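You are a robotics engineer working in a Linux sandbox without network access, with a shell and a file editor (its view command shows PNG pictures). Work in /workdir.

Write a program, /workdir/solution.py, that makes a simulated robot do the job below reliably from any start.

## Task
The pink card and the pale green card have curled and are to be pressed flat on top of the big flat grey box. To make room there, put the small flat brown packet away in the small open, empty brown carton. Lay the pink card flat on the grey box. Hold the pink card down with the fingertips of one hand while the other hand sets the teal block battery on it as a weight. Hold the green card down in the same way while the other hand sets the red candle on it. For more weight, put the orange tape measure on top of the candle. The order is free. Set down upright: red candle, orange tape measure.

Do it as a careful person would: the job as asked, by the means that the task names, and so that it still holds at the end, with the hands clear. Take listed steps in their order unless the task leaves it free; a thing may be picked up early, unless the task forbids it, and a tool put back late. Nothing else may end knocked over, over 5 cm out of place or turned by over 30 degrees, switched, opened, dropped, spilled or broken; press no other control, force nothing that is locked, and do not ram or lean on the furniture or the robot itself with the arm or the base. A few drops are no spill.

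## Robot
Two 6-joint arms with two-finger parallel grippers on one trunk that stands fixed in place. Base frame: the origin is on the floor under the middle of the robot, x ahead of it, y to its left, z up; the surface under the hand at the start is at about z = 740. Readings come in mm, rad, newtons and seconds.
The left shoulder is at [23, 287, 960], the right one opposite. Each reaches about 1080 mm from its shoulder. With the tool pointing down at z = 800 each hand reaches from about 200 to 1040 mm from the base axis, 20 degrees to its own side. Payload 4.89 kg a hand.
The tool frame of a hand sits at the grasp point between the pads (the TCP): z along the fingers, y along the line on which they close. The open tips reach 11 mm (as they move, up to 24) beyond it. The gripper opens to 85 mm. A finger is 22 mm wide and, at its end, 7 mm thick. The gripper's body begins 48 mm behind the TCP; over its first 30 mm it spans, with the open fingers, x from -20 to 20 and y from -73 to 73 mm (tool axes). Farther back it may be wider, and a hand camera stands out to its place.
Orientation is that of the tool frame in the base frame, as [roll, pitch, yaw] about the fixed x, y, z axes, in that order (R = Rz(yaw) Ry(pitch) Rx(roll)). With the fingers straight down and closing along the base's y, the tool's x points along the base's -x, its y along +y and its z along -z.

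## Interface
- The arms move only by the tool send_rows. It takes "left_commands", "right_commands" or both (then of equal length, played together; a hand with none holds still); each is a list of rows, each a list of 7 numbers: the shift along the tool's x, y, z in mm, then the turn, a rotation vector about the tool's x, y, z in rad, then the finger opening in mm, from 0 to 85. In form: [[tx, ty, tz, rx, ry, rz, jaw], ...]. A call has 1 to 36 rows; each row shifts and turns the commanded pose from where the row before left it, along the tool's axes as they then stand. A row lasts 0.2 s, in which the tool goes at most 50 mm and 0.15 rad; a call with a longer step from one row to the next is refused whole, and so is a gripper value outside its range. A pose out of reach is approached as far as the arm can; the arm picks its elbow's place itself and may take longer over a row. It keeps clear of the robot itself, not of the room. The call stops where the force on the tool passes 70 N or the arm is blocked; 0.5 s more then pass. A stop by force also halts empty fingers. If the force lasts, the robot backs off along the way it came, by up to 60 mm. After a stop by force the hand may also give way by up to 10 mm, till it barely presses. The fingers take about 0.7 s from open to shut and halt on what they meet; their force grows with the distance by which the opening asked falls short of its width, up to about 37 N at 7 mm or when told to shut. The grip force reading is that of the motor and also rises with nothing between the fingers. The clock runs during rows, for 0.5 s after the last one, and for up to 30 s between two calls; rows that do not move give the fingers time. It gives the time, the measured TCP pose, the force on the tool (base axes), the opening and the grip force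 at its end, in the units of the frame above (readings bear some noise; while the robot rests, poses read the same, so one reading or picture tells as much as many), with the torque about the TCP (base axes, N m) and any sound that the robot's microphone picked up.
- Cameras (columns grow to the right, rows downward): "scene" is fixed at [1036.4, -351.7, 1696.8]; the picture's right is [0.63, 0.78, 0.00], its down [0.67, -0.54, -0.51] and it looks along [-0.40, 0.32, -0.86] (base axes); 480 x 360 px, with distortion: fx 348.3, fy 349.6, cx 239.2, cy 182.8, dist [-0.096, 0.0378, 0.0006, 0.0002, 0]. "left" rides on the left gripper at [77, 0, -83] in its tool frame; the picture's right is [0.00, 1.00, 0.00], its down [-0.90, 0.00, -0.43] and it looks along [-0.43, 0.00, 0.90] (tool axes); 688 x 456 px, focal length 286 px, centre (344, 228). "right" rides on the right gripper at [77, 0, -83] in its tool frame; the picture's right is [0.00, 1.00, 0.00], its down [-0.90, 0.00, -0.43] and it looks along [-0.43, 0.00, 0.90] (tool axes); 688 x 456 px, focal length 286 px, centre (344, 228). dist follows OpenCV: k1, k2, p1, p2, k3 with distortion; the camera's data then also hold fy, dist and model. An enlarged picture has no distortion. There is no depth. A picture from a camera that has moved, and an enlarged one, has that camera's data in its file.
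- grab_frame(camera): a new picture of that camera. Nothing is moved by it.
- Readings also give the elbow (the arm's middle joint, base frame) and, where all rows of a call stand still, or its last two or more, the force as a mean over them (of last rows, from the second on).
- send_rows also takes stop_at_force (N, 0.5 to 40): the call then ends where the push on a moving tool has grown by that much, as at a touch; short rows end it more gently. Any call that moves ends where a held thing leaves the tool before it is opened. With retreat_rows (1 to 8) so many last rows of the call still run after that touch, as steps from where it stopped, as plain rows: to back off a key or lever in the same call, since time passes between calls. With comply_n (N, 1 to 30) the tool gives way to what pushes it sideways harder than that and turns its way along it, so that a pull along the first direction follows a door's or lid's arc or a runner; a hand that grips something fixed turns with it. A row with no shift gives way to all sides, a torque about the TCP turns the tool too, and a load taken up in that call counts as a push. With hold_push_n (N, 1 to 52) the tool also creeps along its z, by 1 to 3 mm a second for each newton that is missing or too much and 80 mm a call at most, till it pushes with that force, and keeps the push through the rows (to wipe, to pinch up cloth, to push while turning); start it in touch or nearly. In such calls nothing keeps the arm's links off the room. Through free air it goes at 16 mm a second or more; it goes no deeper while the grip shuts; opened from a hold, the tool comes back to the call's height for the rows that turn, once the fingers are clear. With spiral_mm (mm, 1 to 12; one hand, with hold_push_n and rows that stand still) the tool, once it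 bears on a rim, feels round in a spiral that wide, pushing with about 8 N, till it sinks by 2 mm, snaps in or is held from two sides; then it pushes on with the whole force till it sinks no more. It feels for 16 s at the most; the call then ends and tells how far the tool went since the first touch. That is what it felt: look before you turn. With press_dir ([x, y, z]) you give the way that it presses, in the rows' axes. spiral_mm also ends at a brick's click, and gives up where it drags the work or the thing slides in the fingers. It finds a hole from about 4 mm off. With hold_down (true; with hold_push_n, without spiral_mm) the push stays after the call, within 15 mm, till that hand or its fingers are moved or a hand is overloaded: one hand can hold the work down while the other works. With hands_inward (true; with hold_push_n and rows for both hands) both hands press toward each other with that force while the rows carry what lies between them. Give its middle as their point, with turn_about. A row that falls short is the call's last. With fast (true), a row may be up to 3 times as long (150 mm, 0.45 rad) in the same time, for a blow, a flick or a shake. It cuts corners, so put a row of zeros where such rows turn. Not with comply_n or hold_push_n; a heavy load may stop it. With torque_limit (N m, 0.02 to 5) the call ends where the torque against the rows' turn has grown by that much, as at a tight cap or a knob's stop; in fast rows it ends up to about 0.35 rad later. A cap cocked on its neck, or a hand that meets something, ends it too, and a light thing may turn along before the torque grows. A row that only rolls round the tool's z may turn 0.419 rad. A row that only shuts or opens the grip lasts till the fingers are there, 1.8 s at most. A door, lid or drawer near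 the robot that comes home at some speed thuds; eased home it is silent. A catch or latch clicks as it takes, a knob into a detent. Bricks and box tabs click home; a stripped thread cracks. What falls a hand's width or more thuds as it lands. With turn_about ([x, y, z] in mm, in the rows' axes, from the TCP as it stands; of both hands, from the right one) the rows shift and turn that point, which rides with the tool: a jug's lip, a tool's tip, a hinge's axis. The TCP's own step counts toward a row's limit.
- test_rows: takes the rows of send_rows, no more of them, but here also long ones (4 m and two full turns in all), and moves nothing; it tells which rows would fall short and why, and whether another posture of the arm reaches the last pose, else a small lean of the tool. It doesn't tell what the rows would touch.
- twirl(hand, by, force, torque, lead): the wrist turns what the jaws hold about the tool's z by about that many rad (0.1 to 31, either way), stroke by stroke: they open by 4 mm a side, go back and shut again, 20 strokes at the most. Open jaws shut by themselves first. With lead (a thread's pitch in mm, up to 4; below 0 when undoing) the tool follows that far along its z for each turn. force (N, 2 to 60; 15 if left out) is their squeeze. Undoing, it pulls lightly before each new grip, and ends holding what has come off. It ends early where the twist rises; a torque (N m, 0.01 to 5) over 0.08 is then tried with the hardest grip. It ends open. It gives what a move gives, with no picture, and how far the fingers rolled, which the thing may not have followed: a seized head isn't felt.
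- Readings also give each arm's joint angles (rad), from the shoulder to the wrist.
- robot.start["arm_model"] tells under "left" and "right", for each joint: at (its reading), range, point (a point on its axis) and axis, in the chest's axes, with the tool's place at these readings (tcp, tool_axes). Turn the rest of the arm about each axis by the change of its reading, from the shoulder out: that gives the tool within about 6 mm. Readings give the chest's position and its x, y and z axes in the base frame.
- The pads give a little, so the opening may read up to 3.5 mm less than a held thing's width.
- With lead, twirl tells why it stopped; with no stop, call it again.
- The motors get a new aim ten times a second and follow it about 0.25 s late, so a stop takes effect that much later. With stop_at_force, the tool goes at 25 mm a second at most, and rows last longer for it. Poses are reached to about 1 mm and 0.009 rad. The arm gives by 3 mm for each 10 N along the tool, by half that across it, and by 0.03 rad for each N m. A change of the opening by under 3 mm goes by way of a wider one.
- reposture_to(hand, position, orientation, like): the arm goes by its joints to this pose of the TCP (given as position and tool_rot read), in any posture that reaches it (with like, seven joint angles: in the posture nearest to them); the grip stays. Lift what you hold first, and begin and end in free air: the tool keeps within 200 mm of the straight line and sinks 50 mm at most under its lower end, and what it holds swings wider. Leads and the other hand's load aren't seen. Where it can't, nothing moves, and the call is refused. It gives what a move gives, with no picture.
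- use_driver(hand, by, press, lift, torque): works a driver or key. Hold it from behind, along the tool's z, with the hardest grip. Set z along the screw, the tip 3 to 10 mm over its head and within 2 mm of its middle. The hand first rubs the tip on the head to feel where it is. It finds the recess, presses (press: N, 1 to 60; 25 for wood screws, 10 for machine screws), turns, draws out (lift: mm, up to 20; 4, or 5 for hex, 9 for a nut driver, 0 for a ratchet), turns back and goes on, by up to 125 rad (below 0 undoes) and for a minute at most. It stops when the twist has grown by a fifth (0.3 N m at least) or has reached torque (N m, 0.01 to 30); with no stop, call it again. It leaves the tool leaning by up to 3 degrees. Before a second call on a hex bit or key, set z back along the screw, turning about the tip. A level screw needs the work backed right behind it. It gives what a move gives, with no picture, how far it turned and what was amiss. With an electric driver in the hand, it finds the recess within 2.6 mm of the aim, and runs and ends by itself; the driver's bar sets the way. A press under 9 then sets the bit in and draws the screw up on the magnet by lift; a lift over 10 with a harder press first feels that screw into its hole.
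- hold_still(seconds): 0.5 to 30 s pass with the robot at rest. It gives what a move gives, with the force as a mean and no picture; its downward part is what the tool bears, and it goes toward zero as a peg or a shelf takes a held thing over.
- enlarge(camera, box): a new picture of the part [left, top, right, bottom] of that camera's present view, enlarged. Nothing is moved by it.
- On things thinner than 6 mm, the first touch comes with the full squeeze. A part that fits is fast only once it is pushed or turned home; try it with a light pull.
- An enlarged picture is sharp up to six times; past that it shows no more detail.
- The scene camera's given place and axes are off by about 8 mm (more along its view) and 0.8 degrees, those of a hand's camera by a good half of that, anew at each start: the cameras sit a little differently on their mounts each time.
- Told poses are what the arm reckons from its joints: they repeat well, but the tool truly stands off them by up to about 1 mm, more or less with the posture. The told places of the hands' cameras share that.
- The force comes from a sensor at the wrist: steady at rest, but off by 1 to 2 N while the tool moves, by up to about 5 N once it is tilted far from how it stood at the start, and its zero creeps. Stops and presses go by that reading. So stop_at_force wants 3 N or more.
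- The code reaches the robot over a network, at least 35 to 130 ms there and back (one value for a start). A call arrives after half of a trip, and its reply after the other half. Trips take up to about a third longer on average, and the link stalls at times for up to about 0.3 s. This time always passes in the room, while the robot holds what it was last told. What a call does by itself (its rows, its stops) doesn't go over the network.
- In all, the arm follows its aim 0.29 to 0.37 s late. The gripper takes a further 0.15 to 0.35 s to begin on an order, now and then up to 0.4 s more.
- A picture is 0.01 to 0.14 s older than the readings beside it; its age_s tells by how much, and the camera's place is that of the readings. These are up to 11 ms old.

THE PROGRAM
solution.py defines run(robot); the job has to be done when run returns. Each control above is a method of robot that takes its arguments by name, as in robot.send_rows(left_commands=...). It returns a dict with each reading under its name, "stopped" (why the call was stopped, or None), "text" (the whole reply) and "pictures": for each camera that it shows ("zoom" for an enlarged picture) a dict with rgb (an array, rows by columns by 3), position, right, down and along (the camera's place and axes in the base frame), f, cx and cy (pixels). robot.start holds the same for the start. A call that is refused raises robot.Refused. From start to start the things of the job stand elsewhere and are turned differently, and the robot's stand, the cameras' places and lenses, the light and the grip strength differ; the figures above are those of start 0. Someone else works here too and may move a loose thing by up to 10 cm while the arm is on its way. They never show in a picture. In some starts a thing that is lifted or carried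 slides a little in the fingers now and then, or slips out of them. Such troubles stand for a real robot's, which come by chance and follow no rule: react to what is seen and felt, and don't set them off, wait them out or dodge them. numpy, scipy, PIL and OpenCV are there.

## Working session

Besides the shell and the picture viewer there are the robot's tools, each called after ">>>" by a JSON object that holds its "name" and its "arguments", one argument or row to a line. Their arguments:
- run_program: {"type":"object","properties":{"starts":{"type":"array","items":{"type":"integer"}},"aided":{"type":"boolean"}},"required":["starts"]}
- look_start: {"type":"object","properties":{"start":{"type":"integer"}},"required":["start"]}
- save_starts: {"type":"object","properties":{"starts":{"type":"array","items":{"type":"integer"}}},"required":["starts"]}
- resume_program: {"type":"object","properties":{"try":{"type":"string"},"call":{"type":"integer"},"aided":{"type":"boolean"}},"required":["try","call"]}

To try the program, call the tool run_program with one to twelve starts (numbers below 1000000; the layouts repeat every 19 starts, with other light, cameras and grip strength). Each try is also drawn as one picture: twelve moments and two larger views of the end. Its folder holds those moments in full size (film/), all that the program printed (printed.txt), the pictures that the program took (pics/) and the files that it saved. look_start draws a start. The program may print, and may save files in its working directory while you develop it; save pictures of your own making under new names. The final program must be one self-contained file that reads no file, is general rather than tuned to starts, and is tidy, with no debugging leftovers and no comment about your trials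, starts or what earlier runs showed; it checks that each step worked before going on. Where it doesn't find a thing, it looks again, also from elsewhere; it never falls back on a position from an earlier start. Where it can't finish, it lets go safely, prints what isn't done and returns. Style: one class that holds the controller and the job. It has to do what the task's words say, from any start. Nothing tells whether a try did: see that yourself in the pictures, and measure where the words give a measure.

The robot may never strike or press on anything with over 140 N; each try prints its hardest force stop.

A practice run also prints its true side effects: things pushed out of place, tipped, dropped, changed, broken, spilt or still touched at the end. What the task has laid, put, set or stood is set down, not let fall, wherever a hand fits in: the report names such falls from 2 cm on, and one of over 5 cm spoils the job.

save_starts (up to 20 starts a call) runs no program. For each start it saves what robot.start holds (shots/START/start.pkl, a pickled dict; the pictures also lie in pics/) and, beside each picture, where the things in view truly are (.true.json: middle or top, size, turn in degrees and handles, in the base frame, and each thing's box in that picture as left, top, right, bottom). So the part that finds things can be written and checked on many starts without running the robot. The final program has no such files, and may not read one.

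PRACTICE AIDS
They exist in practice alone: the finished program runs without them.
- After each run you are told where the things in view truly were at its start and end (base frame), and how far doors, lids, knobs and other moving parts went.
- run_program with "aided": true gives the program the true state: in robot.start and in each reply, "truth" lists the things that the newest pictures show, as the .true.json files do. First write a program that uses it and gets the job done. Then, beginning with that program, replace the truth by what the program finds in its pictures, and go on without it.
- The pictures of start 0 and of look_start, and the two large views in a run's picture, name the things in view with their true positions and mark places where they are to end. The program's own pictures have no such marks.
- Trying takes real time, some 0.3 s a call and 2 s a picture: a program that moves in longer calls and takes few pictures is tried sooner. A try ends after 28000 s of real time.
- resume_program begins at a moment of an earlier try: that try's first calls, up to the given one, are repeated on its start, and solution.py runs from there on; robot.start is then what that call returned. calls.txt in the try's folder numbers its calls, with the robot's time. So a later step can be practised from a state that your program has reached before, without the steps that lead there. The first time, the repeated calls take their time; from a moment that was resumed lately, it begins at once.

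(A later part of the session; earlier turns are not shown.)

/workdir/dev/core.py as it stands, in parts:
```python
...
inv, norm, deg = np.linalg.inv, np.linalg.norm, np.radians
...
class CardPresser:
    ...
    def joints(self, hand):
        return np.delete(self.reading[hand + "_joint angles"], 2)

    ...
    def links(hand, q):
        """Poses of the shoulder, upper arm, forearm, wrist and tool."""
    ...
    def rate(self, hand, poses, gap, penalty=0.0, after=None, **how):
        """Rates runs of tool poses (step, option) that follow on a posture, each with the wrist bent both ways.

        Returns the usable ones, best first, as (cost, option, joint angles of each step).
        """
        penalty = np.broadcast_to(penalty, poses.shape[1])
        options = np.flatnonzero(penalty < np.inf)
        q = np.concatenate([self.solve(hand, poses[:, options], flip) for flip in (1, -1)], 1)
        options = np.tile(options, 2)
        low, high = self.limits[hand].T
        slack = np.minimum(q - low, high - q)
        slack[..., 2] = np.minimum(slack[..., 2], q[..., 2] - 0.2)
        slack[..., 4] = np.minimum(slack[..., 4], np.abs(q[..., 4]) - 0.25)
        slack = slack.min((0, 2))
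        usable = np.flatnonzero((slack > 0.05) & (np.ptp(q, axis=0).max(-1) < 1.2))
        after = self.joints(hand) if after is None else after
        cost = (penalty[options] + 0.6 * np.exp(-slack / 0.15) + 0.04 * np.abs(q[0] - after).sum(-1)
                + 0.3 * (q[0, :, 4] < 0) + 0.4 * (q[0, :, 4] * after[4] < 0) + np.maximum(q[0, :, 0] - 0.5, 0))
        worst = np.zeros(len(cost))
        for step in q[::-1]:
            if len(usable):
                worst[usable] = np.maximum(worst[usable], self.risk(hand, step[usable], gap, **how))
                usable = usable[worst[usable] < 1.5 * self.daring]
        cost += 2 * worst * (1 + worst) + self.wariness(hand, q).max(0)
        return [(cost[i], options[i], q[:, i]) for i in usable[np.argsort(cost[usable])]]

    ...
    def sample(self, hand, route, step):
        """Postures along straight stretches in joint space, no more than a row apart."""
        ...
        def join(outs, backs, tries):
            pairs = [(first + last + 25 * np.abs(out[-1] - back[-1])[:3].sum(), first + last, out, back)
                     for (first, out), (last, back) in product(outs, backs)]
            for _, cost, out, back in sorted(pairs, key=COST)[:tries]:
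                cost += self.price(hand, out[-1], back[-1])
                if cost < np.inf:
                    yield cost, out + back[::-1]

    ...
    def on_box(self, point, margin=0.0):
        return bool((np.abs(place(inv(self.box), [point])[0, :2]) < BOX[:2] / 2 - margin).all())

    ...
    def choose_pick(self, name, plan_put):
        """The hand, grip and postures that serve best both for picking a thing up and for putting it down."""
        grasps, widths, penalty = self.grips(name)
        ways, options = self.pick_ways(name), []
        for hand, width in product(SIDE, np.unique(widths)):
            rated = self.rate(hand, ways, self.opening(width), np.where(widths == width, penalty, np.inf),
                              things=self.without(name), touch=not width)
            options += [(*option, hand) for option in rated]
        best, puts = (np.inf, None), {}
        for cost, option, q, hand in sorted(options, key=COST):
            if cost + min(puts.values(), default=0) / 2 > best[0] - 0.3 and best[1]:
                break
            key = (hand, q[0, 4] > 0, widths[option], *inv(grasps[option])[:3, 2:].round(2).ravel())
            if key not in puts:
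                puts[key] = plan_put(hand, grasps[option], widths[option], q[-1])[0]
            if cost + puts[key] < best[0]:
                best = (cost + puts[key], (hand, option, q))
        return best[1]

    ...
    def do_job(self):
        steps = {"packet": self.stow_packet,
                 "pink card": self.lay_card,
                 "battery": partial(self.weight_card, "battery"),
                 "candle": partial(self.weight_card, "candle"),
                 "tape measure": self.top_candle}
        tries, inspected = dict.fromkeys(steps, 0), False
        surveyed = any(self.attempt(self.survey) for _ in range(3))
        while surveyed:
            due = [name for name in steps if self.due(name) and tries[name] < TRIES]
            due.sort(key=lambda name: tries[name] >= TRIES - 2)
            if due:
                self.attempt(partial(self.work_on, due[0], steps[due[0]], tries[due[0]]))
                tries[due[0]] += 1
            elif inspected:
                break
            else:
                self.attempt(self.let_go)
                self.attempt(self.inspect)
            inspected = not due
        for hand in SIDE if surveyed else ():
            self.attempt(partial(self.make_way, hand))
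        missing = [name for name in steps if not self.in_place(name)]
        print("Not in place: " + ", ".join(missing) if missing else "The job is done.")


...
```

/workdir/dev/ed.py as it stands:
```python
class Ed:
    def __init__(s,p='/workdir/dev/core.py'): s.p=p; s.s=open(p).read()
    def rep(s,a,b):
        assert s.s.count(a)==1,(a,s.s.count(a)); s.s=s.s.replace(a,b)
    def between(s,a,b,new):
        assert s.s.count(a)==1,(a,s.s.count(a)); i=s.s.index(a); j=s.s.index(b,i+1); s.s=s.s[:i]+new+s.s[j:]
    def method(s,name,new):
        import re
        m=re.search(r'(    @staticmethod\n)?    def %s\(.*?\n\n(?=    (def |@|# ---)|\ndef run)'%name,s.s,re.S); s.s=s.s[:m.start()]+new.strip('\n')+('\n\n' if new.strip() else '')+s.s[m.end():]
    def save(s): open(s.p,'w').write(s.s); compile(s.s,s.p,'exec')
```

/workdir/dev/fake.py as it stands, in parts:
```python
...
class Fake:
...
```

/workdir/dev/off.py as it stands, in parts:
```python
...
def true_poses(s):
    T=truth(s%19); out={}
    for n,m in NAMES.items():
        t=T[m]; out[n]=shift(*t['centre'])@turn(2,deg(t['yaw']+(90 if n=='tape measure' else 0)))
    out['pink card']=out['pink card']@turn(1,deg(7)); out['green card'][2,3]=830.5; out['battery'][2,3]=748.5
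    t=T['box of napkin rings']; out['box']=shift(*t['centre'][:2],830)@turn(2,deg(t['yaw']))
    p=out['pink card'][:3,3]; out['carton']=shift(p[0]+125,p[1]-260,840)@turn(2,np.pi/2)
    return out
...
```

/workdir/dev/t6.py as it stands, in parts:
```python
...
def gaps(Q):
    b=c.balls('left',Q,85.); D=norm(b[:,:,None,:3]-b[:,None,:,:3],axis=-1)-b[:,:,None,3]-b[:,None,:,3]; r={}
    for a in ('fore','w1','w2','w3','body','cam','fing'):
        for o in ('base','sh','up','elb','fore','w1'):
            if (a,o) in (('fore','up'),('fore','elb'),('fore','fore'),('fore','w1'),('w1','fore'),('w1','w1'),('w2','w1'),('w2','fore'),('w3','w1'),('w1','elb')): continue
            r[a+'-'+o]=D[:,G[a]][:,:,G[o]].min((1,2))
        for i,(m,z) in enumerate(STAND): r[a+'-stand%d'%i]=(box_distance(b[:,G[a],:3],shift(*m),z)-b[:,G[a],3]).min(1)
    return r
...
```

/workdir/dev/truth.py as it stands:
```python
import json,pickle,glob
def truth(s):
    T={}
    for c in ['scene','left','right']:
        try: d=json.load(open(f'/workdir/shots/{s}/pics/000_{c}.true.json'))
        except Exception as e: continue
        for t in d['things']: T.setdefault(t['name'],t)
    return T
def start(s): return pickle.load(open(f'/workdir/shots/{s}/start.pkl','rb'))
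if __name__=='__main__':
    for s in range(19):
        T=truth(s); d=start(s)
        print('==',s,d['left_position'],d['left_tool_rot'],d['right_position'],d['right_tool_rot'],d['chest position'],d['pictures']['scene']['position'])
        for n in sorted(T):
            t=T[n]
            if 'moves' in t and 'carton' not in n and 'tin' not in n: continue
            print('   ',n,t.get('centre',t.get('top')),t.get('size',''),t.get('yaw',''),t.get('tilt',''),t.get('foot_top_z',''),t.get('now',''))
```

```bash
cd /workdir/runs; grep -l "pink card slipped" */printed.txt; grep -c slipped 01[137]*/printed.txt | tr '\n' ' '; echo; grep -n "lay_card" 017_start96/log.txt 017_start111/log.txt | head -4; awk '/lay_card/{f=1} f' 017_start96/log.txt | head -42 | cut -c1-170; echo; awk '/lay_card/{f=1} f' 017_start111/log.txt | head -36 | cut -c1-170
```

```text
017_start111/printed.txt
017_start96/printed.txt
011_start58/printed.txt:1 011_start59/printed.txt:0 011_start61/printed.txt:1 011_start62/printed.txt:0 011_start64/printed.txt:1 011_start65/printed.txt:0 011_start66/printed.txt:0 011_start68/printed.txt:0 011_start69/printed.txt:0 011_start70/printed.txt:3 011_start71/printed.txt:0 011_start73/printed.txt:0 013_start76/printed.txt:0 013_start79/printed.txt:0 013_start81/printed.txt:0 013_start82/printed.txt:1 013_start84/printed.txt:0 013_start86/printed.txt:0 013_start87/printed.txt:0 013_start89/printed.txt:0 013_start91/printed.txt:2 013_start92/printed.txt:0 013_start93/printed.txt:0 013_start94/printed.txt:2 017_start100/printed.txt:0 017_start102/printed.txt:1 017_start103/printed.txt:0 017_start104/printed.txt:0 017_start106/printed.txt:3 017_start107/printed.txt:1 017_start109/printed.txt:0 017_start111/printed.txt:2 017_start113/printed.txt:0 017_start96/printed.txt:2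 017_start97/printed.txt:1 017_start99/printed.txt:0 
017_start96/log.txt:37: 125.2 #86   lay_card
017_start96/log.txt:71: 209.6 #109  lay_card
017_start96/log.txt:92: 232.7 #119  lay_card
017_start96/log.txt:119: 311.2 #162  lay_card
 125.2 #86   lay_card
 125.2 #86    find pink card
 130.5 #87      =travel right <[409.6, -106.8, 1003.7] y-120 z[-0.0, -0.0, -1.0]> gap 85.0 F[-0.3, -0.2, 0.0] q[ 0.44 -0.04  1.97  1.93  1.57 -0.6 ]
 130.5 #87     =watch right
 130.5 #88     =track pink card True <[384.1, -150.7, 857.1] y-0 z[0.09, -0.04, 1.0]> [0.40]
 134.1 #89      =travel right <[492.6, -87.9, 911.4] y-150 z[-0.61, -0.36, -0.71]> gap 85.0 F[-1.8, -2.7, 0.5] q[ 0.44  0.68  1.26  1.15  1.64 -0.07]
 134.1 #89     =watch right
 134.1 #90     =track pink card True <[385.0, -149.4, 854.3] y0 z[0.11, 0.01, 0.99]> [0.77]
 134.1 #90    take pink card . .
 134.1 #90      make_way left A
 138.0 #91      make_way right None
 161.7 #93     =travel right <[322.8, -239.5, 862.2] y-10 z[0.17, 0.98, -0.01]> gap 25.5 F[-6.3, -2.0, 6.0] q[-0.88  0.38  2.69  1.51  0.71  1.69]
 166.3 #94       =travel left <[386.2, -82.1, 996.9] y90 z[0.0, -0.71, -0.7]> gap 85.0 F[4.0, -0.6, -1.1] q[ 0.5   0.14  2.15  2.74  0.9  -0.91]
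 166.3 #94      =watch left
 166.3 #95      =track pink card True <[385.5, -148.7, 853.6] y0 z[0.12, 0.02, 0.99]> [0.37]
 166.3 #95      =track pink card True <[385.2, -149.2, 853.5] y0 z[0.12, 0.02, 0.99]> [1.10]
 166.3 #95     =settle 0.32
 172.2 #98     =set_jaw -15.00 right <[329.9, -200.9, 861.2] y-10 z[0.17, 0.98, -0.02]> gap 2.3 F[-5.3, -2.2, 5.4]
 174.0 #99    carry right . .
 174.0 #99      make_way left A
 189.9 #102       stop: stopped in row 11 (right hand): the held thing left the tool; the commanded pose is now the measured one | ['heard: thud']
 194.0 #103     =set_jaw 15.00 right <[493.2, -295.8, 1036.5] y120 z[-0.71, -0.29, -0.64]> gap 14.7 F[-2.1, -3.3, 1.4]
 194.0 #103     !! travel RuntimeError('the pink card slipped out of the fingers') 
 194.0 #103 work_on pink card . 1
 194.0 #103  find pink card
 198.1 #104    =travel right <[328.6, -319.3, 888.2] y60 z[0.0, 0.0, -1.0]> gap 85.0 F[-0.1, -0.8, -0.3] q[-0.13 -0.42  2.58  2.16  1.57  1.97]
 198.1 #104   =watch right
 198.1 #105   =track pink card True <[369.7, -294.7, 741.0] y104 z[0.0, 0.0, 1.0]> [0.40]
 204.9 #106    =travel right <[542.1, -195.2, 868.7] y-150 z[-0.62, -0.36, -0.7]> gap 85.0 F[-1.1, -3.4, 1.2] q[ 0.27  0.69  1.36  1.27  1.75 -0.18]
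 204.9 #106   =watch right
 204.9 #107   =track pink card True <[368.9, -295.0, 741.0] y104 z[0.0, 0.0, 1.0]> [0.77]
 209.6 #108    =travel right <[343.5, -339.9, 967.3] y-120 z[0.21, 0.37, -0.91]> gap 85.0 F[-1.0, 0.1, 1.3] q[-0.65 -0.77  2.53  1.7   1.14 -1.71]
 209.6 #108   =watch right
 209.6 #109   =track pink card True <[368.8, -295.4, 741.0] y103 z[0.0, 0.0, 1.0]> [1.16]
 209.6 #109  lay_card
 209.6 #109   find pink card
 212.5 #110     =travel right <[368.4, -244.3, 888.2] y-90 z[-0.0, 0.0, -1.0]> gap 85.0 F[0.2, -0.7, -0.5] q[ 0.13 -0.18  2.43  2.25  1.57 -1.44]
 212.5 #110    =watch right
 212.5 #111    =track pink card True <[368.5, -296.5, 741.0] y104 z[0.0, 0.0, 1.0]> [0.37]
 218.6 #112     =travel right <[364.7, -289.9, 877.4] y120 z[0.21, -0.36, -0.91]> gap 85.0 F[-0.2, 0.1, -1.3] q[ 0.3  -0.12  2.54  2.53  1.99  1.33]
 218.6 #112    =watch right
 218.6 #113    =track pink card True <[368.5, -295.6, 741.0] y104 z[0.0, 0.0, 1.0]> [0.72]

  89.4 #49   lay_card
  89.4 #49    find pink card
  92.0 #50      =travel right <[491.6, -153.1, 969.0] y180 z[-0.42, 0.0, -0.91]> gap 84.7 F[-0.2, 0.0, 0.2] q[0.24 0.29 1.63 1.5  1.47 0.22]
  92.0 #50     =watch right
  92.0 #51     =track pink card True <[385.5, -151.6, 859.2] y180 z[0.08, -0.06, 0.99]> [0.40]
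  94.7 #52      =travel right <[377.8, -151.7, 995.6] y180 z[0.42, -0.0, -0.91]> gap 84.7 F[0.5, 0.6, 0.2] q[ 0.5  -0.28  2.36  2.47  1.77  0.46]
  94.7 #52     =watch right
  94.7 #53     =track pink card True <[383.4, -151.6, 855.4] y-180 z[0.1, -0.02, 1.0]> [0.75]
  94.7 #53    take pink card . .
 102.8 #54     =travel right <[321.4, -242.3, 857.9] y-10 z[0.17, 0.99, 0.02]> gap 25.5 F[-0.1, 0.4, -0.6] q[-0.9   0.44  2.68  1.52  0.72  1.65]
 106.4 #55       =travel left <[383.1, -82.9, 994.6] y90 z[0.01, -0.7, -0.71]> gap 85.0 F[1.1, -0.9, -0.8] q[ 0.51  0.14  2.15  2.75  0.91 -0.9 ]
 106.4 #55      =watch left
 106.4 #56      =track pink card True <[384.2, -148.7, 854.1] y-180 z[0.12, 0.03, 0.99]> [0.36]
 106.4 #56      =track pink card True <[383.9, -150.5, 853.2] y-180 z[0.11, 0.04, 0.99]> [1.03]
 106.4 #56     =settle 1.13
 111.9 #59     =set_jaw -15.00 right <[328.6, -201.4, 861.8] y-9 z[0.16, 0.99, -0.04]> gap 2.4 F[0.0, -0.1, -0.6]
 113.6 #60    carry right . .
 113.6 #60      make_way left A
 147.8 #65      =set_jaw 15.00 right <[657.6, -34.1, 942.1] y-14 z[0.17, 0.83, -0.53]> gap 14.7 F[-0.8, 0.2, 0.2]
 147.8 #65      !! travel RuntimeError('the pink card slipped out of the fingers') 
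 147.8 #65  work_on battery . 0
 147.8 #65   weight_card battery
 147.8 #65    take battery .
 156.0 #66     =travel left <[369.1, 317.8, 817.1] y90 z[0.0, -0.13, -0.99]> gap 51.3 F[0.2, -0.5, -0.4] q[-0.21 -0.08  2.62  2.52  1.44 -1.78]
 156.0 #68      =track battery True <[368.6, 310.0, 748.5] y90 z[0.0, 0.0, 1.0]> [0.65]
 156.0 #68     =settle 1.09
 161.4 #71     =set_jaw 11.00 left <[369.2, 312.3, 768.5] y90 z[-0.0, -0.13, -0.99]> gap 26.0 F[0.2, -0.7, 0.3]
 161.4 #72       stop: stopped in row 5 (left hand): the held thing left the tool; the commanded pose is now the measured one | []
 165.6 #73     =set_jaw 26.00 left <[369.0, 311.5, 822.8] y90 z[-0.0, -0.13, -0.99]> gap 26.4 F[0.0, -0.4, -0.6]
 165.6 #73     !! take RuntimeError('the battery slipped out of the fingers') 
 165.6 #73  work_on battery . 1
 165.6 #73   find battery
 167.5 #74     =travel left <[343.8, 267.0, 896.2] y60 z[0.0, -0.0, -1.0]> gap 85.0 F[0.5, -0.4, -0.7] q[ 0.07 -0.3   2.49  2.19  1.57 -2.03]
 167.5 #74    =watch left
 167.5 #75    =track battery True <[362.7, 313.1, 748.5] y45 z[0.0, 0.0, 1.0]> [0.65]
 176.7 #77     =travel left <[367.0, 306.0, 885.0] y-60 z[-0.21, 0.36, -0.91]> gap 85.0 F[0.9, -0.8, -0.2] q[ 0.18 -0.02  2.29  1.98  1.9   2.33]
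```

View /workdir/runs/017_start96/film.png

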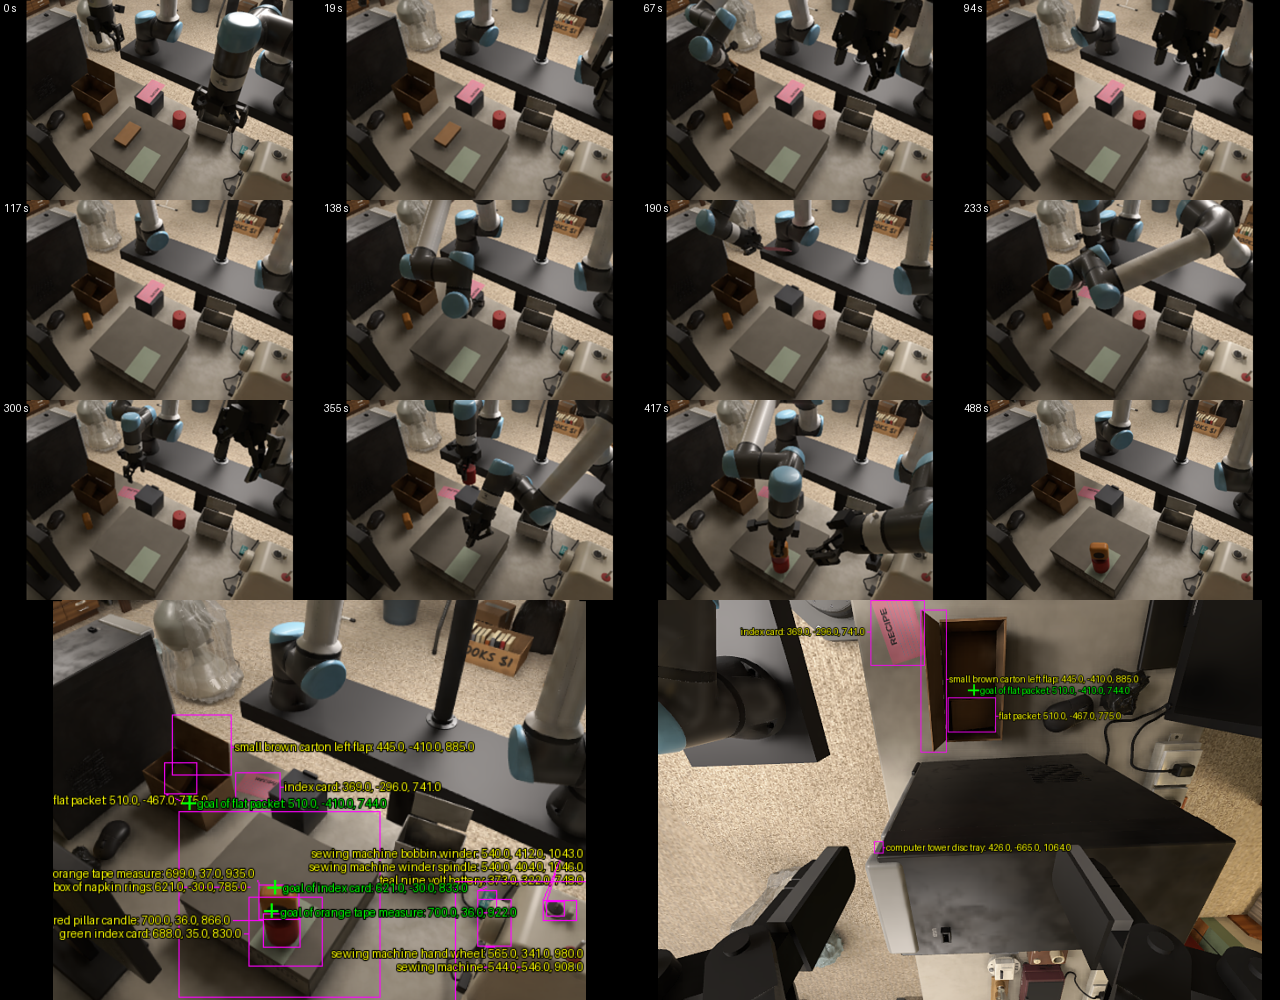

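```bash
cd /workdir/dev; cat fake.py; cat pv.py; cat off.py
```

```text
from off import *
import warnings; warnings.simplefilter("ignore")
import traceback
def room_points(src=16):
    M=pickle.load(open(f'/workdir/dev/M{src}.pkl','rb')); P=M['P']; P=P[P[:,2]>780]
    K=[(M['box']@shift(z=-45),BOX,26),(M['box'],(270,230,50),20)]+[(p,THINGS[n]['size'],26) for n,p in M['at'].items() if n!='pink card']
    for p,z,m in K: P=P[box_distance(P,p,z)>m]
    return P-true_poses(src)['pink card'][:3,3]*(1,1,0)
ROOM=None
def tdist(name,P,pose):
    if name!='candle': return box_distance(P,pose,THINGS[name]['size'])
    L=place(inv(pose),P); return np.hypot(np.maximum(norm(L[:,:2],axis=1)-30,0),np.maximum(np.abs(L[:,2])-35,0))
class Fake:
    class Refused(Exception): pass
    def __init__(s,n):
        s.start=start(n%19); s.q={h:np.delete(s.start[h+'_joint angles'],2) for h in SIDE}; s.jaw={h:85. for h in SIDE}; s.t=0; s.c=None
        s.log=[]; s.following=0; s.gaps={}; s.lg={}; s.shut={}; s.high={}; s.fr=99; s.worst=(999,); s.arms=(999,)
        cx,cy=true_poses(n)['pink card'][:2,3]
        s.obs=[(n_,shift(cx+x,cy+y,740+z[2]/2)@turn(2,deg(a)),z) for n_,x,y,z,a in [('tower',192,-512,(180,416,377),-89),('monitor',535,-145,(385,60,380),-87),('sewing',166,696,(417,140,308),-86),('tin',16,0,(88,88,103),0)]]
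    def reply(s,stopped=None):
        r={'stopped':stopped}
        for h in SIDE:
            T=CardPresser.links(h,s.q[h])[-1]; r[h+'_position']=T[:3,3]; r[h+'_tool_rot']=Rotation.from_matrix(T[:3,:3]).as_euler('xyz')
            r[h+'_joint angles']=np.insert(s.q[h],2,0); r[h+'_finger_gap']=s.gap(h)
        return r
    def gap(s,h):
        j=s.jaw[h]
        return 2.3 if j==0 else j+14.5 if s.shut.get(h)==j else j
    def check(s):
        B={h:s.c.balls(h,s.q[h],s.gap(h))[7:] for h in SIDE}
        for h in SIDE:
            for n,p,z in s.obs:
                d=(box_distance(B[h][:,:3],p,z)-B[h][:,3])
                if n=='tin': d=d+10
                b=B[h][d.argmin()]; s.worst=min(s.worst,(round(d.min()),n[:3],h[0],int(d.argmin())+7))
        for h in SIDE:
            if s.c.held[h]:
                p=(CardPresser.links(h,s.q[h])[-1]@inv(s.c.held[h][1]))[:3,3]; n=s.c.held[h][0][:3]; s.high[n]=max(s.high.get(n,0),int(p[2]-740)); s.fr=min(s.fr,int(p[0]-s.c.front))
                s.lg[n]=min(s.lg.get(n,999),int(np.min(tdist(s.c.held[h][0],B[OTHER[h]][:,:3],CardPresser.links(h,s.q[h])[-1]@inv(s.c.held[h][1]))-B[OTHER[h]][:,3])))
                if s.following: s.gaps[n]=min(s.gaps.get(n,999),int(np.min(s.c.room(s.c.load_balls(h,s.q[h])))))
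        d=ball_distance(B['left'],B['right']).min()
        if d<s.arms[0]: s.arms=(round(d),round(s.t),([f.name for f in traceback.extract_stack()[3:-4]][-7:],int(ball_distance(B['left'],B['right']).argmin())+7-ARM,int(ball_distance(B['right'],B['left']).argmin())+7-ARM,s.gap('left'),s.gap('right')) if d<8 else '')
    def send_rows(s,left_commands=None,right_commands=None,**o):
        for h,R in (('left',left_commands),('right',right_commands)):
            if R is None: continue
            T=CardPresser.links(h,s.q[h])[-1]; assert len(R)<=36
            for r in R:
                r=np.array(r); assert norm(r[:3])<=50 and norm(r[3:6])<=.15,r
                T=T@screw(r[:6]); s.jaw[h]=r[6]
                Q=np.array([CardPresser.solve(h,T,f) for f in (1,-1)]); d=np.nan_to_num(np.abs(Q-s.q[h]).max(1),nan=99)
                if d.min()>.5: print('  JUMP',h,d,s.q[h]); return s.reply('short')
                s.q[h]=Q[d.argmin()]; s.t+=max(.2,norm(r[:3])/25 if 'stop_at_force' in o else 0); s.check()
        s.t+=.6; return s.reply()
    def hold_still(s,seconds): s.t+=seconds; return s.reply()
    def reposture_to(s,hand,position,orientation,like):
        s.q[hand]=np.delete(like,2); s.t+=2; s.log.append('REPOSTURE'); return s.reply()
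class Dry(CardPresser):
    def survey(s):
        global ROOM
        if ROOM is None: ROOM=room_points(int(__import__("os").environ.get("SRC",16)))
        s.robot.c=s
        if s.clutter is not None: s.robot.log.append('RESURVEY'); s.look_round(); return
        T=true_poses(s.n); s.box=T.pop('box'); s.carton=T.pop('carton'); s.at=T; s.centre=T['pink card'][:2,3]+(0,100); s.front=min(p[0,3] for p in T.values())-20
        P=ROOM+T['pink card'][:3,3]*(1,1,0); cells=(P-MAP_ORIGIN)/MAP_CELL
        if __import__('os').environ.get('LIE'):
            rng=np.random.default_rng(s.n); s.done={'packet'}; T.pop('packet'); g=T['green card']
            for k in range(99):
                p=s.box@shift(*rng.uniform(-60,60,2),1)@turn(2,rng.uniform(0,3))
                if min(box_distance(place(p,corners('pink card')),g,(127,76,1)).min(),box_distance(place(g,corners('pink card')),p,(127,76,1)).min(),norm(p[:2,3]-g[:2,3])-100)>10: break
            T['pink card']=p; c0=true_poses(s.n)['pink card']
            for n in BASES:
                ax,h,_=[r for r in s.rests(n) if not r[2]][rng.integers(1,2 if n=='candle' else 3)]
                T[n]=shift(*T[n][:2,3],h)@turn(2,rng.uniform(0,7))@ax
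            if __import__('os').environ['LIE']=='2':
                T['battery']=shift(*T['battery'][:2,3],748.5)@turn(2,rng.uniform(0,7))@turn(0,np.pi); s.done|={'candle','tape measure'}
                T['candle']=T['green card']@shift(z=35.5); T['tape measure']=T['candle']@shift(z=69)
            P=ROOM+c0[:3,3]*(1,1,0); cells=(P-MAP_ORIGIN)/MAP_CELL
        s.snap=lambda h:{'pose':s.tool(h)@CAM}
        s.look_round()
        s.build_map(P[((cells>(1,1,5))&(cells<np.subtract(MAP_SHAPE,(1,1,8)))).all(1)])
    def track(s,name,views,trust=0): return .36*len(views)
    def set_jaw(s,hand,opening):
        s.robot.shut[hand]=opening if opening<s.jaw[hand]-20 else None
        return super().set_jaw(hand,opening)
    def put_back(s,hand):
        s.robot.log.append('PARKD'); n=s.held[hand][0]; super().put_back(hand); s.robot.log.append('D%s'%s.at[n][:3,2].round(1))
    def follow(s,*a):
        s.robot.following=1
        try: super().follow(*a)
        finally: s.robot.following=0
    def track_carton(s,*a): pass
    def check_grasp(s,*a): pass
    def touch_down(s,hand,goal,**k): s.line(hand,goal,4,stop_at_force=4); return 0.
    def approach(s,choose,ways,look,alone=False):
        def ch():
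            r=choose()
            if r:
                T=s.links(r[0],r[2][1])[-1]; z=T[:3,2]
                s.robot.log.append('%s(t%.0f y%.0f%s%s)'%(r[0][0].upper(),np.degrees(np.arccos(min(1,-z[2]))),np.degrees(np.arctan2(z[1],z[0])) if z[2]>-.999 else 0,' F' if r[2][0,4]<0 else '',(' cu' if T[2,0]>.1 else '')+(' D%.1f'%s.daring if s.daring>1 else '')))
            return r
        return super().approach(ch,ways,look,alone)
def go(n,cls=Dry):
    r=Fake(n); c=cls(r); c.n=n; t=time.time()
    try: c.do_job()
    except Exception: traceback.print_exc()
    print(n,'cpu %.0f rt %.0f'%(time.time()-t,r.t),r.worst,r.arms,list(r.lg.values())[2:],list(r.gaps.values()),r.fr,' '.join(x for x in r.log if __import__('os').environ.get('V') or 'D' in x or 'SURV' in x),flush=True)
    return c
if __name__=='__main__':
    for n in sys.argv[1:]: go(int(n))
from st import *
import re
def pics(d):
    N=[int(l.split()[0]) for l in open(d+'/calls.txt') if 'grab_frame' in l]
    for r in [int(l.split()[1][1:]) for l in open(d+'/log.txt') if '!!' in l and 'Refused(' in l]: N=[n+(n>=r) for n in N]
    return dict(zip(N,files(d)[2:]))
def view_at(c,d,n):
    """view of call n with the arms as they stood"""
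    last=None
    for l in open(d+'/texts.txt'):
        if int(l.split()[0])<n and 'left_position' in l: last=l
    for h in SIDE:
        for k in ('position','tool_rot','joint angles'): c.reading[h+'_'+k]=json.loads(re.search(h+'_'+k+r': (\[[^]]*\])',last)[1])
        c.reading[h+'_finger_gap']=float(re.search(h+r'_finger_gap: ([-\d.]+)',last)[1])
    f=pics(d)[n]; return c.as_view(f.split('_')[-1],load(f))
def draw(c,v,name,poses,size=260,zoom=1.5):
    im=v['rgb'][:,:,::-1].copy(); im=np.clip(im*1.3,0,255).astype(np.uint8); im[v['free']==0]=im[v['free']==0]//2+(60,0,0)
    im=cv2.resize(im,None,fx=zoom,fy=zoom)
    for b in c.blobs(v,name): cv2.polylines(im,[((b+.5)*zoom).astype(np.int32)],True,(255,255,0),1)
    for p,col in zip(poses,((0,255,0),(255,0,255),(255,255,255))):
        cv2.polylines(im,[cv2.convexHull(((c.project(v,place(p,corners(name)))[0]+.5)*zoom).astype(np.int32))],True,col,1)
    m=c.project(v,poses[0][:3,3])[0]*zoom; im=cv2.copyMakeBorder(im,400,400,400,400,0); x,y=np.clip((m+400-size/2).astype(int),0,np.array(im.shape[1::-1])-size)
    return im[y:y+size,x:x+size]
def sheet(ims,cols,f='a.png'):
    ims=ims+[ims[0]*0]*(-len(ims)%cols); cv2.imwrite(f,np.vstack([np.hstack(ims[i:i+cols]) for i in range(0,len(ims),cols)]))
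def P(x,y,z,yaw): return shift(x,y,z)@turn(2,deg(yaw))
if __name__=='__main__':
    ims=[]
    for s,n,name,p in [(30,45,'packet',P(863,193,839,-94)),(30,44,'packet',P(863,193,839,-94)),(30,51,'packet',P(863,193,839,-94)),(31,144,'tape measure',P(566,-199,774,-72)),(31,150,'tape measure',P(566,-199,774,-72)),(33,137,'tape measure',P(705,-577,774,75)),(35,210,'tape measure',P(692,147,990,72)),(35,211,'tape measure',P(692,147,990,72))]:
        d='../runs/008_start%d'%s; c=restore(d); ims.append(draw(c,view_at(c,d,n),name,[p],330))
    sheet(ims,4)
import sys,time,glob,json,pickle; sys.path[:0]=['/workdir','/workdir/dev']
import numpy as np,cv2
import core as S
from core import *
from truth import truth,start
np.set_printoptions(precision=2,suppress=True,linewidth=200)
NAMES={'packet':'flat packet','pink card':'index card','green card':'green index card','battery':'teal nine volt battery','candle':'red pillar candle','tape measure':'orange tape measure'}
def load(p):
    d=json.load(open(p+'.json')); d={k:np.array(v) if isinstance(v,list) else v for k,v in d.items()}
    d['rgb']=cv2.imread(p+'.png')[:,:,::-1].copy(); return d
class R0:
    def __init__(s,n): s.start=start(n%19)
CAM=np.eye(4); CAM[:3]=np.array([[0,1,0],[-.9026,0,-.4306],[-.4306,0,.9026],[77.6,.4,-83]]).T
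def set_tool(c,h,T,gap=85):
    c.reading[h+'_position']=T[:3,3].copy(); c.reading[h+'_tool_rot']=Rotation.from_matrix(T[:3,:3]).as_euler('xyz')
    q=c.solve(h,T); q=q if np.isfinite(q).all() else c.solve(h,T,-1)
    c.reading[h+'_joint angles']=np.insert(q,2,0); c.reading[h+'_finger_gap']=gap
def toolof(p):
    T=np.eye(4); T[:3]=np.stack([p[k] for k in ('right','down','along','position')],1); return T@inv(CAM)
def files(d): return [f[:-4] for f in sorted(glob.glob(d+'/pics/*.png')) if 'scene' not in f and 'zoom' not in f]
def survey_views(c,d,first=2):
    F=files(d)[first:first+20]; V=[]
    for a in range(0,20,2):
        P={f.split('_')[-1]:load(f) for f in F[a:a+2]}
        for h,p in P.items(): set_tool(c,h,toolof(p))
        V+=[c.as_view(h,p) for h,p in P.items()]
    return V
def true_poses(s):
    T=truth(s%19); out={}
    for n,m in NAMES.items():
        t=T[m]; out[n]=shift(*t['centre'])@turn(2,deg(t['yaw']+(90 if n=='tape measure' else 0)))
    out['pink card']=out['pink card']@turn(1,deg(7)); out['green card'][2,3]=830.5; out['battery'][2,3]=748.5
    t=T['box of napkin rings']; out['box']=shift(*t['centre'][:2],830)@turn(2,deg(t['yaw']))
    p=out['pink card'][:3,3]; out['carton']=shift(p[0]+125,p[1]-260,840)@turn(2,np.pi/2)
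    return out
def err(P,Q,sym=180):
    a=np.degrees(np.arctan2(P[1,0],P[0,0])-np.arctan2(Q[1,0],Q[0,0]))
    return '%s %.0f'%((P[:3,3]-Q[:3,3]).round(0).astype(int).tolist(),(a+90)%180-90)
def report(c,s):
    T=true_poses(s); A=dict(c.at,box=c.box,carton=c.carton)
    print(s,' | '.join(n[:5]+' '+(err(A[n],T[n]) if A.get(n) is not None else 'MISSING') for n in T), 'tilt',A['pink card'][:3,2] if 'pink card' in A else '')
```

```bash
cd /workdir/dev; cat > carry.py <<'E'
from fake import *
class D(Dry):
    def follow(s,hand,way):
        if s.held[hand]:
            name,g=s.held[hand]; q=s.sample(hand,way,20.)[1:]; p=(s.links(hand,q)[-1]@inv(g))[:,:3,3]
            over=np.array([s.on_box(x) for x in p])
            s.rep.append('%s %s n%d off%d z%d front%d'%(name[:4],hand[0],len(q),(~over).sum(),p[:,2].max()-740,(p[:,0]<s.front).sum())+(' %s->%s'%(way[0].round(1),way[-1].round(1)) if name=='pink card' else ''))
        super().follow(hand,way)
    def due(s,n): return n in ONLY and super().due(n)
    def inspect(s): pass
ONLY=__import__('os').environ.get('ONLY','packet,pink card').split(',')
import io,contextlib
for n in sys.argv[1:]:
    r=Fake(int(n)); c=D(r); c.n=int(n); c.rep=[]; t=time.time()
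    with contextlib.redirect_stdout(io.StringIO()): c.do_job()
    print(n,true_poses(int(n))['pink card'][:2,3],'cpu%.0f'%(time.time()-t),' | '.join(c.rep),flush=True)
E
export OMP_NUM_THREADS=1; (python3 carry.py 0 1 2 3 4 5 6 7 8 9 > o1.txt 2>&1 & SRC=11 python3 carry.py 10 11 12 13 14 15 16 17 18 > o2.txt 2>&1; wait; cat o1.txt o2.txt)
```

```text
0 [ 485. -150.] cpu7 pack r n29 off17 z218 front0 | pink r n40 off31 z326 front7 [-0.5  0.3  2.4  1.1  0.3 -1.4]->[0.1 0.8 1.5 2.3 0.4 0.1]
1 [ 385. -150.] cpu8 pack r n22 off16 z217 front0 | pink r n58 off48 z315 front23 [-0.7  0.1  2.7  1.2  0.5  1.7]->[0.6 1.2 0.4 0.6 2.3 1.1]
2 [485. -50.] cpu7 pack l n37 off22 z221 front0 | pink l n12 off4 z168 front0 [ 0.6  0.2  2.4  1.  -1.4 -1.5]->[ 0.4  0.4  1.8  0.2 -1.8 -1.5]
3 [435. -50.] cpu8 pack l n33 off18 z221 front0 | pink l n15 off6 z201 front0 [ 0.5  0.2  2.5  1.  -1.2 -1.5]->[ 0.5  0.4  1.8  0.2 -1.8 -1.4]
4 [ 385. -150.] cpu7 pack r n21 off15 z217 front0 | pink r n28 off18 z335 front0 [-0.7  0.1  2.7  1.2  0.5  1.7]->[-0.   0.7  1.3  1.   1.   1.9]
5 [ 535. -100.] cpu14 pack r n24 off12 z227 front0 | pink r n19 off11 z202 front0 [ 0.4  0.1  2.5  1.  -1.7  1.6]->[ 0.4  0.7  1.3 -0.  -1.7  1.6]
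6 [435. -50.] cpu7 pack l n28 off16 z188 front0 | pink l n16 off7 z168 front0 [ 0.8  0.2  2.4  0.9 -1.9 -1.5]->[ 0.3  0.3  1.9  0.2 -1.8 -1.5]
7 [ 435. -100.] cpu7 pack r n35 off24 z218 front0 | pink l n18 off10 z201 front0 [ 0.9  0.3  2.3  0.9 -1.8 -1.5]->[ 0.5  0.5  1.7  0.1 -1.7 -1.5]
8 [435. 300.] cpu5 pack l n31 off21 z210 front0 | pink l n35 off29 z212 front0 [-1.2  0.1  2.6  1.2  0.7  1.7]->[-0.3  1.   0.7  0.6  1.3  1.7]
9 [ 485. -150.] cpu7 pack r n38 off26 z230 front0 | pink r n49 off29 z434 front10 [-0.5  0.3  2.4  1.1  0.3  1.7]->[0.1 1.  0.9 1.  0.6 2.2]
10 [485.   0.] cpu8 pack l n42 off22 z205 front0 | pink l n11 off5 z168 front0 [ 0.5  0.2  2.5  1.  -1.5 -1.5]->[ 0.2  0.3  1.9  0.2 -1.4 -1.6]
11 [ 435. -100.] cpu7 pack r n35 off25 z188 front0 | pink l n22 off14 z190 front0 [ 0.6  0.3  2.4  1.  -1.2 -1.5]->[ 0.4  0.6  1.4  0.  -1.9 -1.4]
12 [ 435. -100.] cpu7 pack r n27 off16 z229 front0 | pink l n14 off7 z201 front0 [ 0.6  0.3  2.4  1.  -1.2 -1.5]->[ 0.4  0.3  2.   0.2 -1.7 -1.5]
13 [ 635. -100.] cpu17 pack r n81 off55 z234 front0 | pink l n13 off7 z168 front0 [ 0.5  0.5  2.   0.8 -1.5  1.6]->[ 0.3  0.7  1.3 -0.  -1.6  1.6]
14 [ 385. -350.] cpu6 pack r n83 off53 z231 front0 | pink r n21 off15 z234 front0 [-1.3  0.2  2.5  1.2  1.   1.7]->[-0.6  0.2  2.   1.6  0.7  2.3]
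15 [ 435. -100.] cpu7 pack r n28 off16 z218 front0 | pink l n15 off6 z201 front0 [ 0.6  0.3  2.4  1.  -1.2 -1.5]->[ 0.4  0.3  1.9  0.2 -1.6 -1.6]
16 [ 385. -150.] cpu7 pack r n46 off34 z225 front0 | pink r n124 off113 z399 front0 [-0.7  0.1  2.7  1.2  0.5  1.7]->[ 0.1  0.6  1.9  2.9  0.6 -2.6]
17 [ 435. -100.] cpu7 pack r n40 off21 z222 front0 | pink l n11 off6 z201 front0 [ 0.6  0.3  2.4  1.  -1.2 -1.5]->[ 0.5  0.3  1.9  0.2 -1.4 -1.6]
18 [ 435. -100.] cpu7 pack r n28 off16 z218 front0 | pink l n15 off7 z201 front0 [ 0.6  0.3  2.4  1.  -1.2 -1.5]->[ 0.3  0.2  2.   0.2 -1.4 -1.6]
```

```bash
cd /workdir/dev; cp core.py core_v6.py; python3 - <<'E'
from ed import *
e=Ed()
e.rep('''        after = self.joints(hand) if after is None else after
        cost = (penalty[options] + 0.6 * np.exp(-slack / 0.15) + 0.04 * np.abs(q[0] - after).sum(-1)
''','''        haste = 0.04 if after is None and not self.held[hand] else float(__import__('os').environ.get('HASTE', 0.3))
        after = self.joints(hand) if after is None else after
        cost = (penalty[options] + 0.6 * np.exp(-slack / 0.15) + haste * np.abs(q[0] - after).sum(-1)
''')
e.rep('''key = (hand, q[0, 4] > 0, widths[option],''','''key = (hand, q[0, 4] > 0, q[0, 5] // 2, widths[option],''')
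e.save()
E
export OMP_NUM_THREADS=1; (python3 carry.py 0 1 2 3 4 5 6 7 8 9 > o1.txt 2>&1 & SRC=11 python3 carry.py 10 11 12 13 14 15 16 17 18 > o2.txt 2>&1; wait; cat o1.txt o2.txt)
```

```text
0 [ 485. -150.] cpu8 pack r n29 off17 z218 front0 | pink l n16 off8 z168 front0 [ 0.9  0.4  2.   0.8 -2.  -1.5]->[ 0.5  0.6  1.5  0.  -2.  -1.4]
1 [ 385. -150.] cpu8 pack r n22 off16 z217 front0 | pink r n27 off19 z324 front0 [-0.7  0.1  2.7  1.2  0.5  1.7]->[-0.   0.6  1.5  1.2  0.9  2.1]
2 [485. -50.] cpu10 pack l n37 off22 z221 front0 | pink l n11 off4 z167 front0 [ 0.5  0.2  2.4  1.  -1.3 -1.5]->[ 0.4  0.3  1.9  0.2 -1.7 -1.5]
3 [435. -50.] cpu10 pack l n33 off18 z221 front0 | pink l n11 off4 z168 front0 [ 0.8  0.2  2.4  1.  -1.7 -1.5]->[ 0.5  0.3  1.9  0.2 -1.8 -1.4]
4 [ 385. -150.] cpu9 pack r n21 off15 z217 front0 | pink r n28 off18 z335 front0 [-0.7  0.1  2.7  1.2  0.5  1.7]->[-0.   0.7  1.3  1.   1.   1.9]
5 [ 535. -100.] cpu8 pack r n24 off12 z227 front0 | pink l n17 off10 z201 front0 [ 0.7  0.4  2.1  0.8 -1.8 -1.5]->[ 0.4  0.6  1.4  0.  -1.6 -1.5]
6 [435. -50.] cpu8 pack r n27 off15 z188 front0 | pink l n18 off9 z201 front0 [ 0.8  0.2  2.4  0.9 -1.9 -1.5]->[ 0.3  0.3  1.9  0.2 -1.8 -1.5]
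7 [ 435. -100.] cpu9 pack l n35 off25 z217 front0 | pink l n18 off10 z201 front0 [ 0.9  0.3  2.3  0.9 -1.8 -1.5]->[ 0.5  0.5  1.7  0.1 -1.7 -1.5]
8 [435. 300.] cpu8 pack l n36 off21 z210 front0 | pink l n16 off11 z200 front0 [-1.2  0.1  2.6  1.2  0.7  1.7]->[-0.7  0.3  2.   1.6  0.6  2.4]
9 [ 485. -150.] cpu9 pack r n38 off26 z230 front0 | pink l n15 off6 z168 front0 [ 0.9  0.4  2.   0.8 -2.  -1.5]->[ 0.5  0.5  1.6  0.1 -2.  -1.4]
10 [485.   0.] cpu11 pack l n42 off22 z205 front0 | pink l n11 off5 z168 front0 [ 0.5  0.2  2.5  1.  -1.5 -1.5]->[ 0.2  0.3  1.9  0.2 -1.4 -1.6]
11 [ 435. -100.] cpu7 pack l n35 off25 z221 front0 | pink l n24 off16 z201 front0 [ 0.6  0.3  2.4  1.  -1.2 -1.5]->[ 0.3  0.6  1.5  0.1 -1.9 -1.4]
12 [ 435. -100.] cpu9 pack r n27 off16 z229 front0 | pink l n14 off7 z201 front0 [ 0.6  0.3  2.4  1.  -1.2 -1.5]->[ 0.4  0.3  2.   0.2 -1.7 -1.5]
13 [ 635. -100.] cpu8 pack r n42 off27 z253 front0 | pink l n14 off7 z168 front0 [ 0.5  0.5  2.   0.8 -1.5 -1.5]->[ 0.3  0.6  1.4  0.  -1.6 -1.6]
14 [ 385. -350.] cpu8 pack r n36 off21 z210 front0 | pink r n21 off15 z234 front0 [-1.3  0.2  2.5  1.2  1.   1.7]->[-0.6  0.2  2.   1.6  0.7  2.3]
15 [ 435. -100.] cpu8 pack r n28 off16 z218 front0 | pink l n15 off6 z201 front0 [ 0.6  0.3  2.4  1.  -1.2 -1.5]->[ 0.4  0.3  1.9  0.2 -1.6 -1.6]
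16 [ 385. -150.] cpu6 pack r n46 off34 z225 front0 | pink l n23 off15 z201 front0 [ 0.7  0.3  2.3  1.  -1.3 -1.5]->[ 0.4  0.6  1.5  0.1 -1.7 -1.5]
17 [ 435. -100.] cpu9 pack r n30 off21 z218 front0 | pink l n11 off6 z201 front0 [ 0.6  0.3  2.4  1.  -1.2 -1.5]->[ 0.5  0.3  1.9  0.2 -1.4 -1.6]
18 [ 435. -100.] cpu9 pack r n28 off16 z218 front0 | pink l n15 off7 z201 front0 [ 0.6  0.3  2.4  1.  -1.2 -1.5]->[ 0.3  0.2  2.   0.2 -1.4 -1.6]
```

```bash
cd /workdir/dev; export OMP_NUM_THREADS=1; cat > carry2.py <<'E'
from fake import *
class D(Dry):
    def follow(s,hand,way):
        if s.held[hand]:
            name,g=s.held[hand]; q=s.sample(hand,way,20.)[1:]; s.rep[name[:3]]=s.rep.get(name[:3],0)+len(q)
        super().follow(hand,way)
import io,contextlib
tot=0
for n in sys.argv[1:]:
    r=Fake(int(n)); c=D(r); c.n=int(n); c.rep={}; t=time.time()
    with contextlib.redirect_stdout(io.StringIO()) as o: c.do_job()
    tot+=np.array(list(c.rep.values()))
    print(n,'cpu%.0f rt%.0f'%(time.time()-t,r.t),list(c.rep.values()),r.worst[:2],r.arms[0],list(r.lg.values())[2:],min(r.gaps.values()),r.fr,' '.join(x for x in r.log if 'D' in x or 'SURV' in x),o.getvalue().replace('The job is done.\n',''),flush=True)
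print(tot)
E
for H in 0.04 0.3; do export HASTE=$H; echo H $H; (python3 carry2.py 0 1 2 3 4 5 6 7 8 9 > o1.txt 2>&1 & SRC=11 python3 carry2.py 10 11 12 13 14 15 16 17 18 > o2.txt 2>&1; wait; cat o1.txt o2.txt) > h$H.txt; done; cat h0.04.txt h0.3.txt
```

```text
H 0.04
H 0.3
Still running in the background as job /tmp/bash_jobs.1000/fb1ae577ab51 (pid 9619).
```

```bash
cd /workdir/runs; grep -n -B12 -A12 "no clear way" 017_start107/log.txt | cut -c1-200 | sed 's/ F\[[^]]*\]//'
```

```text
69- 192.1 #95    =touch_down 5.60 left <[682.5, 82.1, 867.1] y21 z[-0.12, -0.05, -0.99]> gap 26.0
70- 193.6 #96    =set_jaw 51.00 left <[682.4, 82.1, 867.3] y21 z[-0.12, -0.05, -0.99]> gap 50.8
71- 196.7 #100   =track battery True <[680.3, 80.3, 840.3] y21 z[0.0, 0.0, 1.0]> [0.63]
72- 196.7 #100   =track pink card True <[671.6, 76.0, 831.0] y21 z[0.0, 0.0, 1.0]> [0.56]
73- 196.7 #100 work_on candle . 0
74- 196.7 #100  weight_card candle
75- 196.7 #100   take candle .
76- 196.7 #100     make_way left A
77- 208.4 #102    =travel right <[734.9, 316.7, 855.3] y-130 z[0.38, 0.47, -0.8]> gap 85.0 q[ 0.66  1.18  0.73  2.55  1.44 -0.17]
78- 208.4 #104     =track candle True <[793.7, 400.0, 775.0] y0 z[0.0, 0.0, 1.0]> [0.30]
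79- 210.0 #107     =track candle True <[793.6, 400.1, 775.0] y0 z[0.0, 0.0, 1.0]> [0.30]
80- 210.0 #107    =settle 50.88
81: 210.0 #107    !! take RuntimeError('there is no clear way to do the next step') 
82- 210.0 #107 work_on candle . 1
83- 210.0 #107  find candle
84- 217.1 #108    =travel right <[739.5, 307.1, 887.1] y60 z[0.21, 0.37, -0.91]> gap 85.0 q[0.64 1.24 0.4  2.05 1.41 2.77]
85- 217.1 #108   =watch right
86- 217.1 #109   =track candle True <[796.4, 399.0, 775.0] y0 z[0.0, 0.0, 1.0]> [0.40]
87- 219.3 #110    =travel right <[796.9, 199.7, 904.0] y90 z[0.01, 0.71, -0.71]> gap 85.0 q[0.39 1.11 0.74 2.23 0.86 2.1 ]
88- 219.3 #110   =watch right
89- 219.3 #111   =track candle True <[796.2, 399.4, 775.0] y0 z[0.0, 0.0, 1.0]> [0.79]
90- 222.2 #112    =travel left <[795.8, 513.9, 1142.2] y90 z[-0.0, -0.42, -0.91]> gap 84.8 q[-0.44  0.69  0.63  1.13  1.18 -2.05]
91- 222.2 #112   =watch left
92- 222.2 #113   =track candle True <[796.1, 399.4, 775.0] y0 z[0.0, 0.0, 1.0]> [1.19]
93- 222.2 #113  weight_card candle
```

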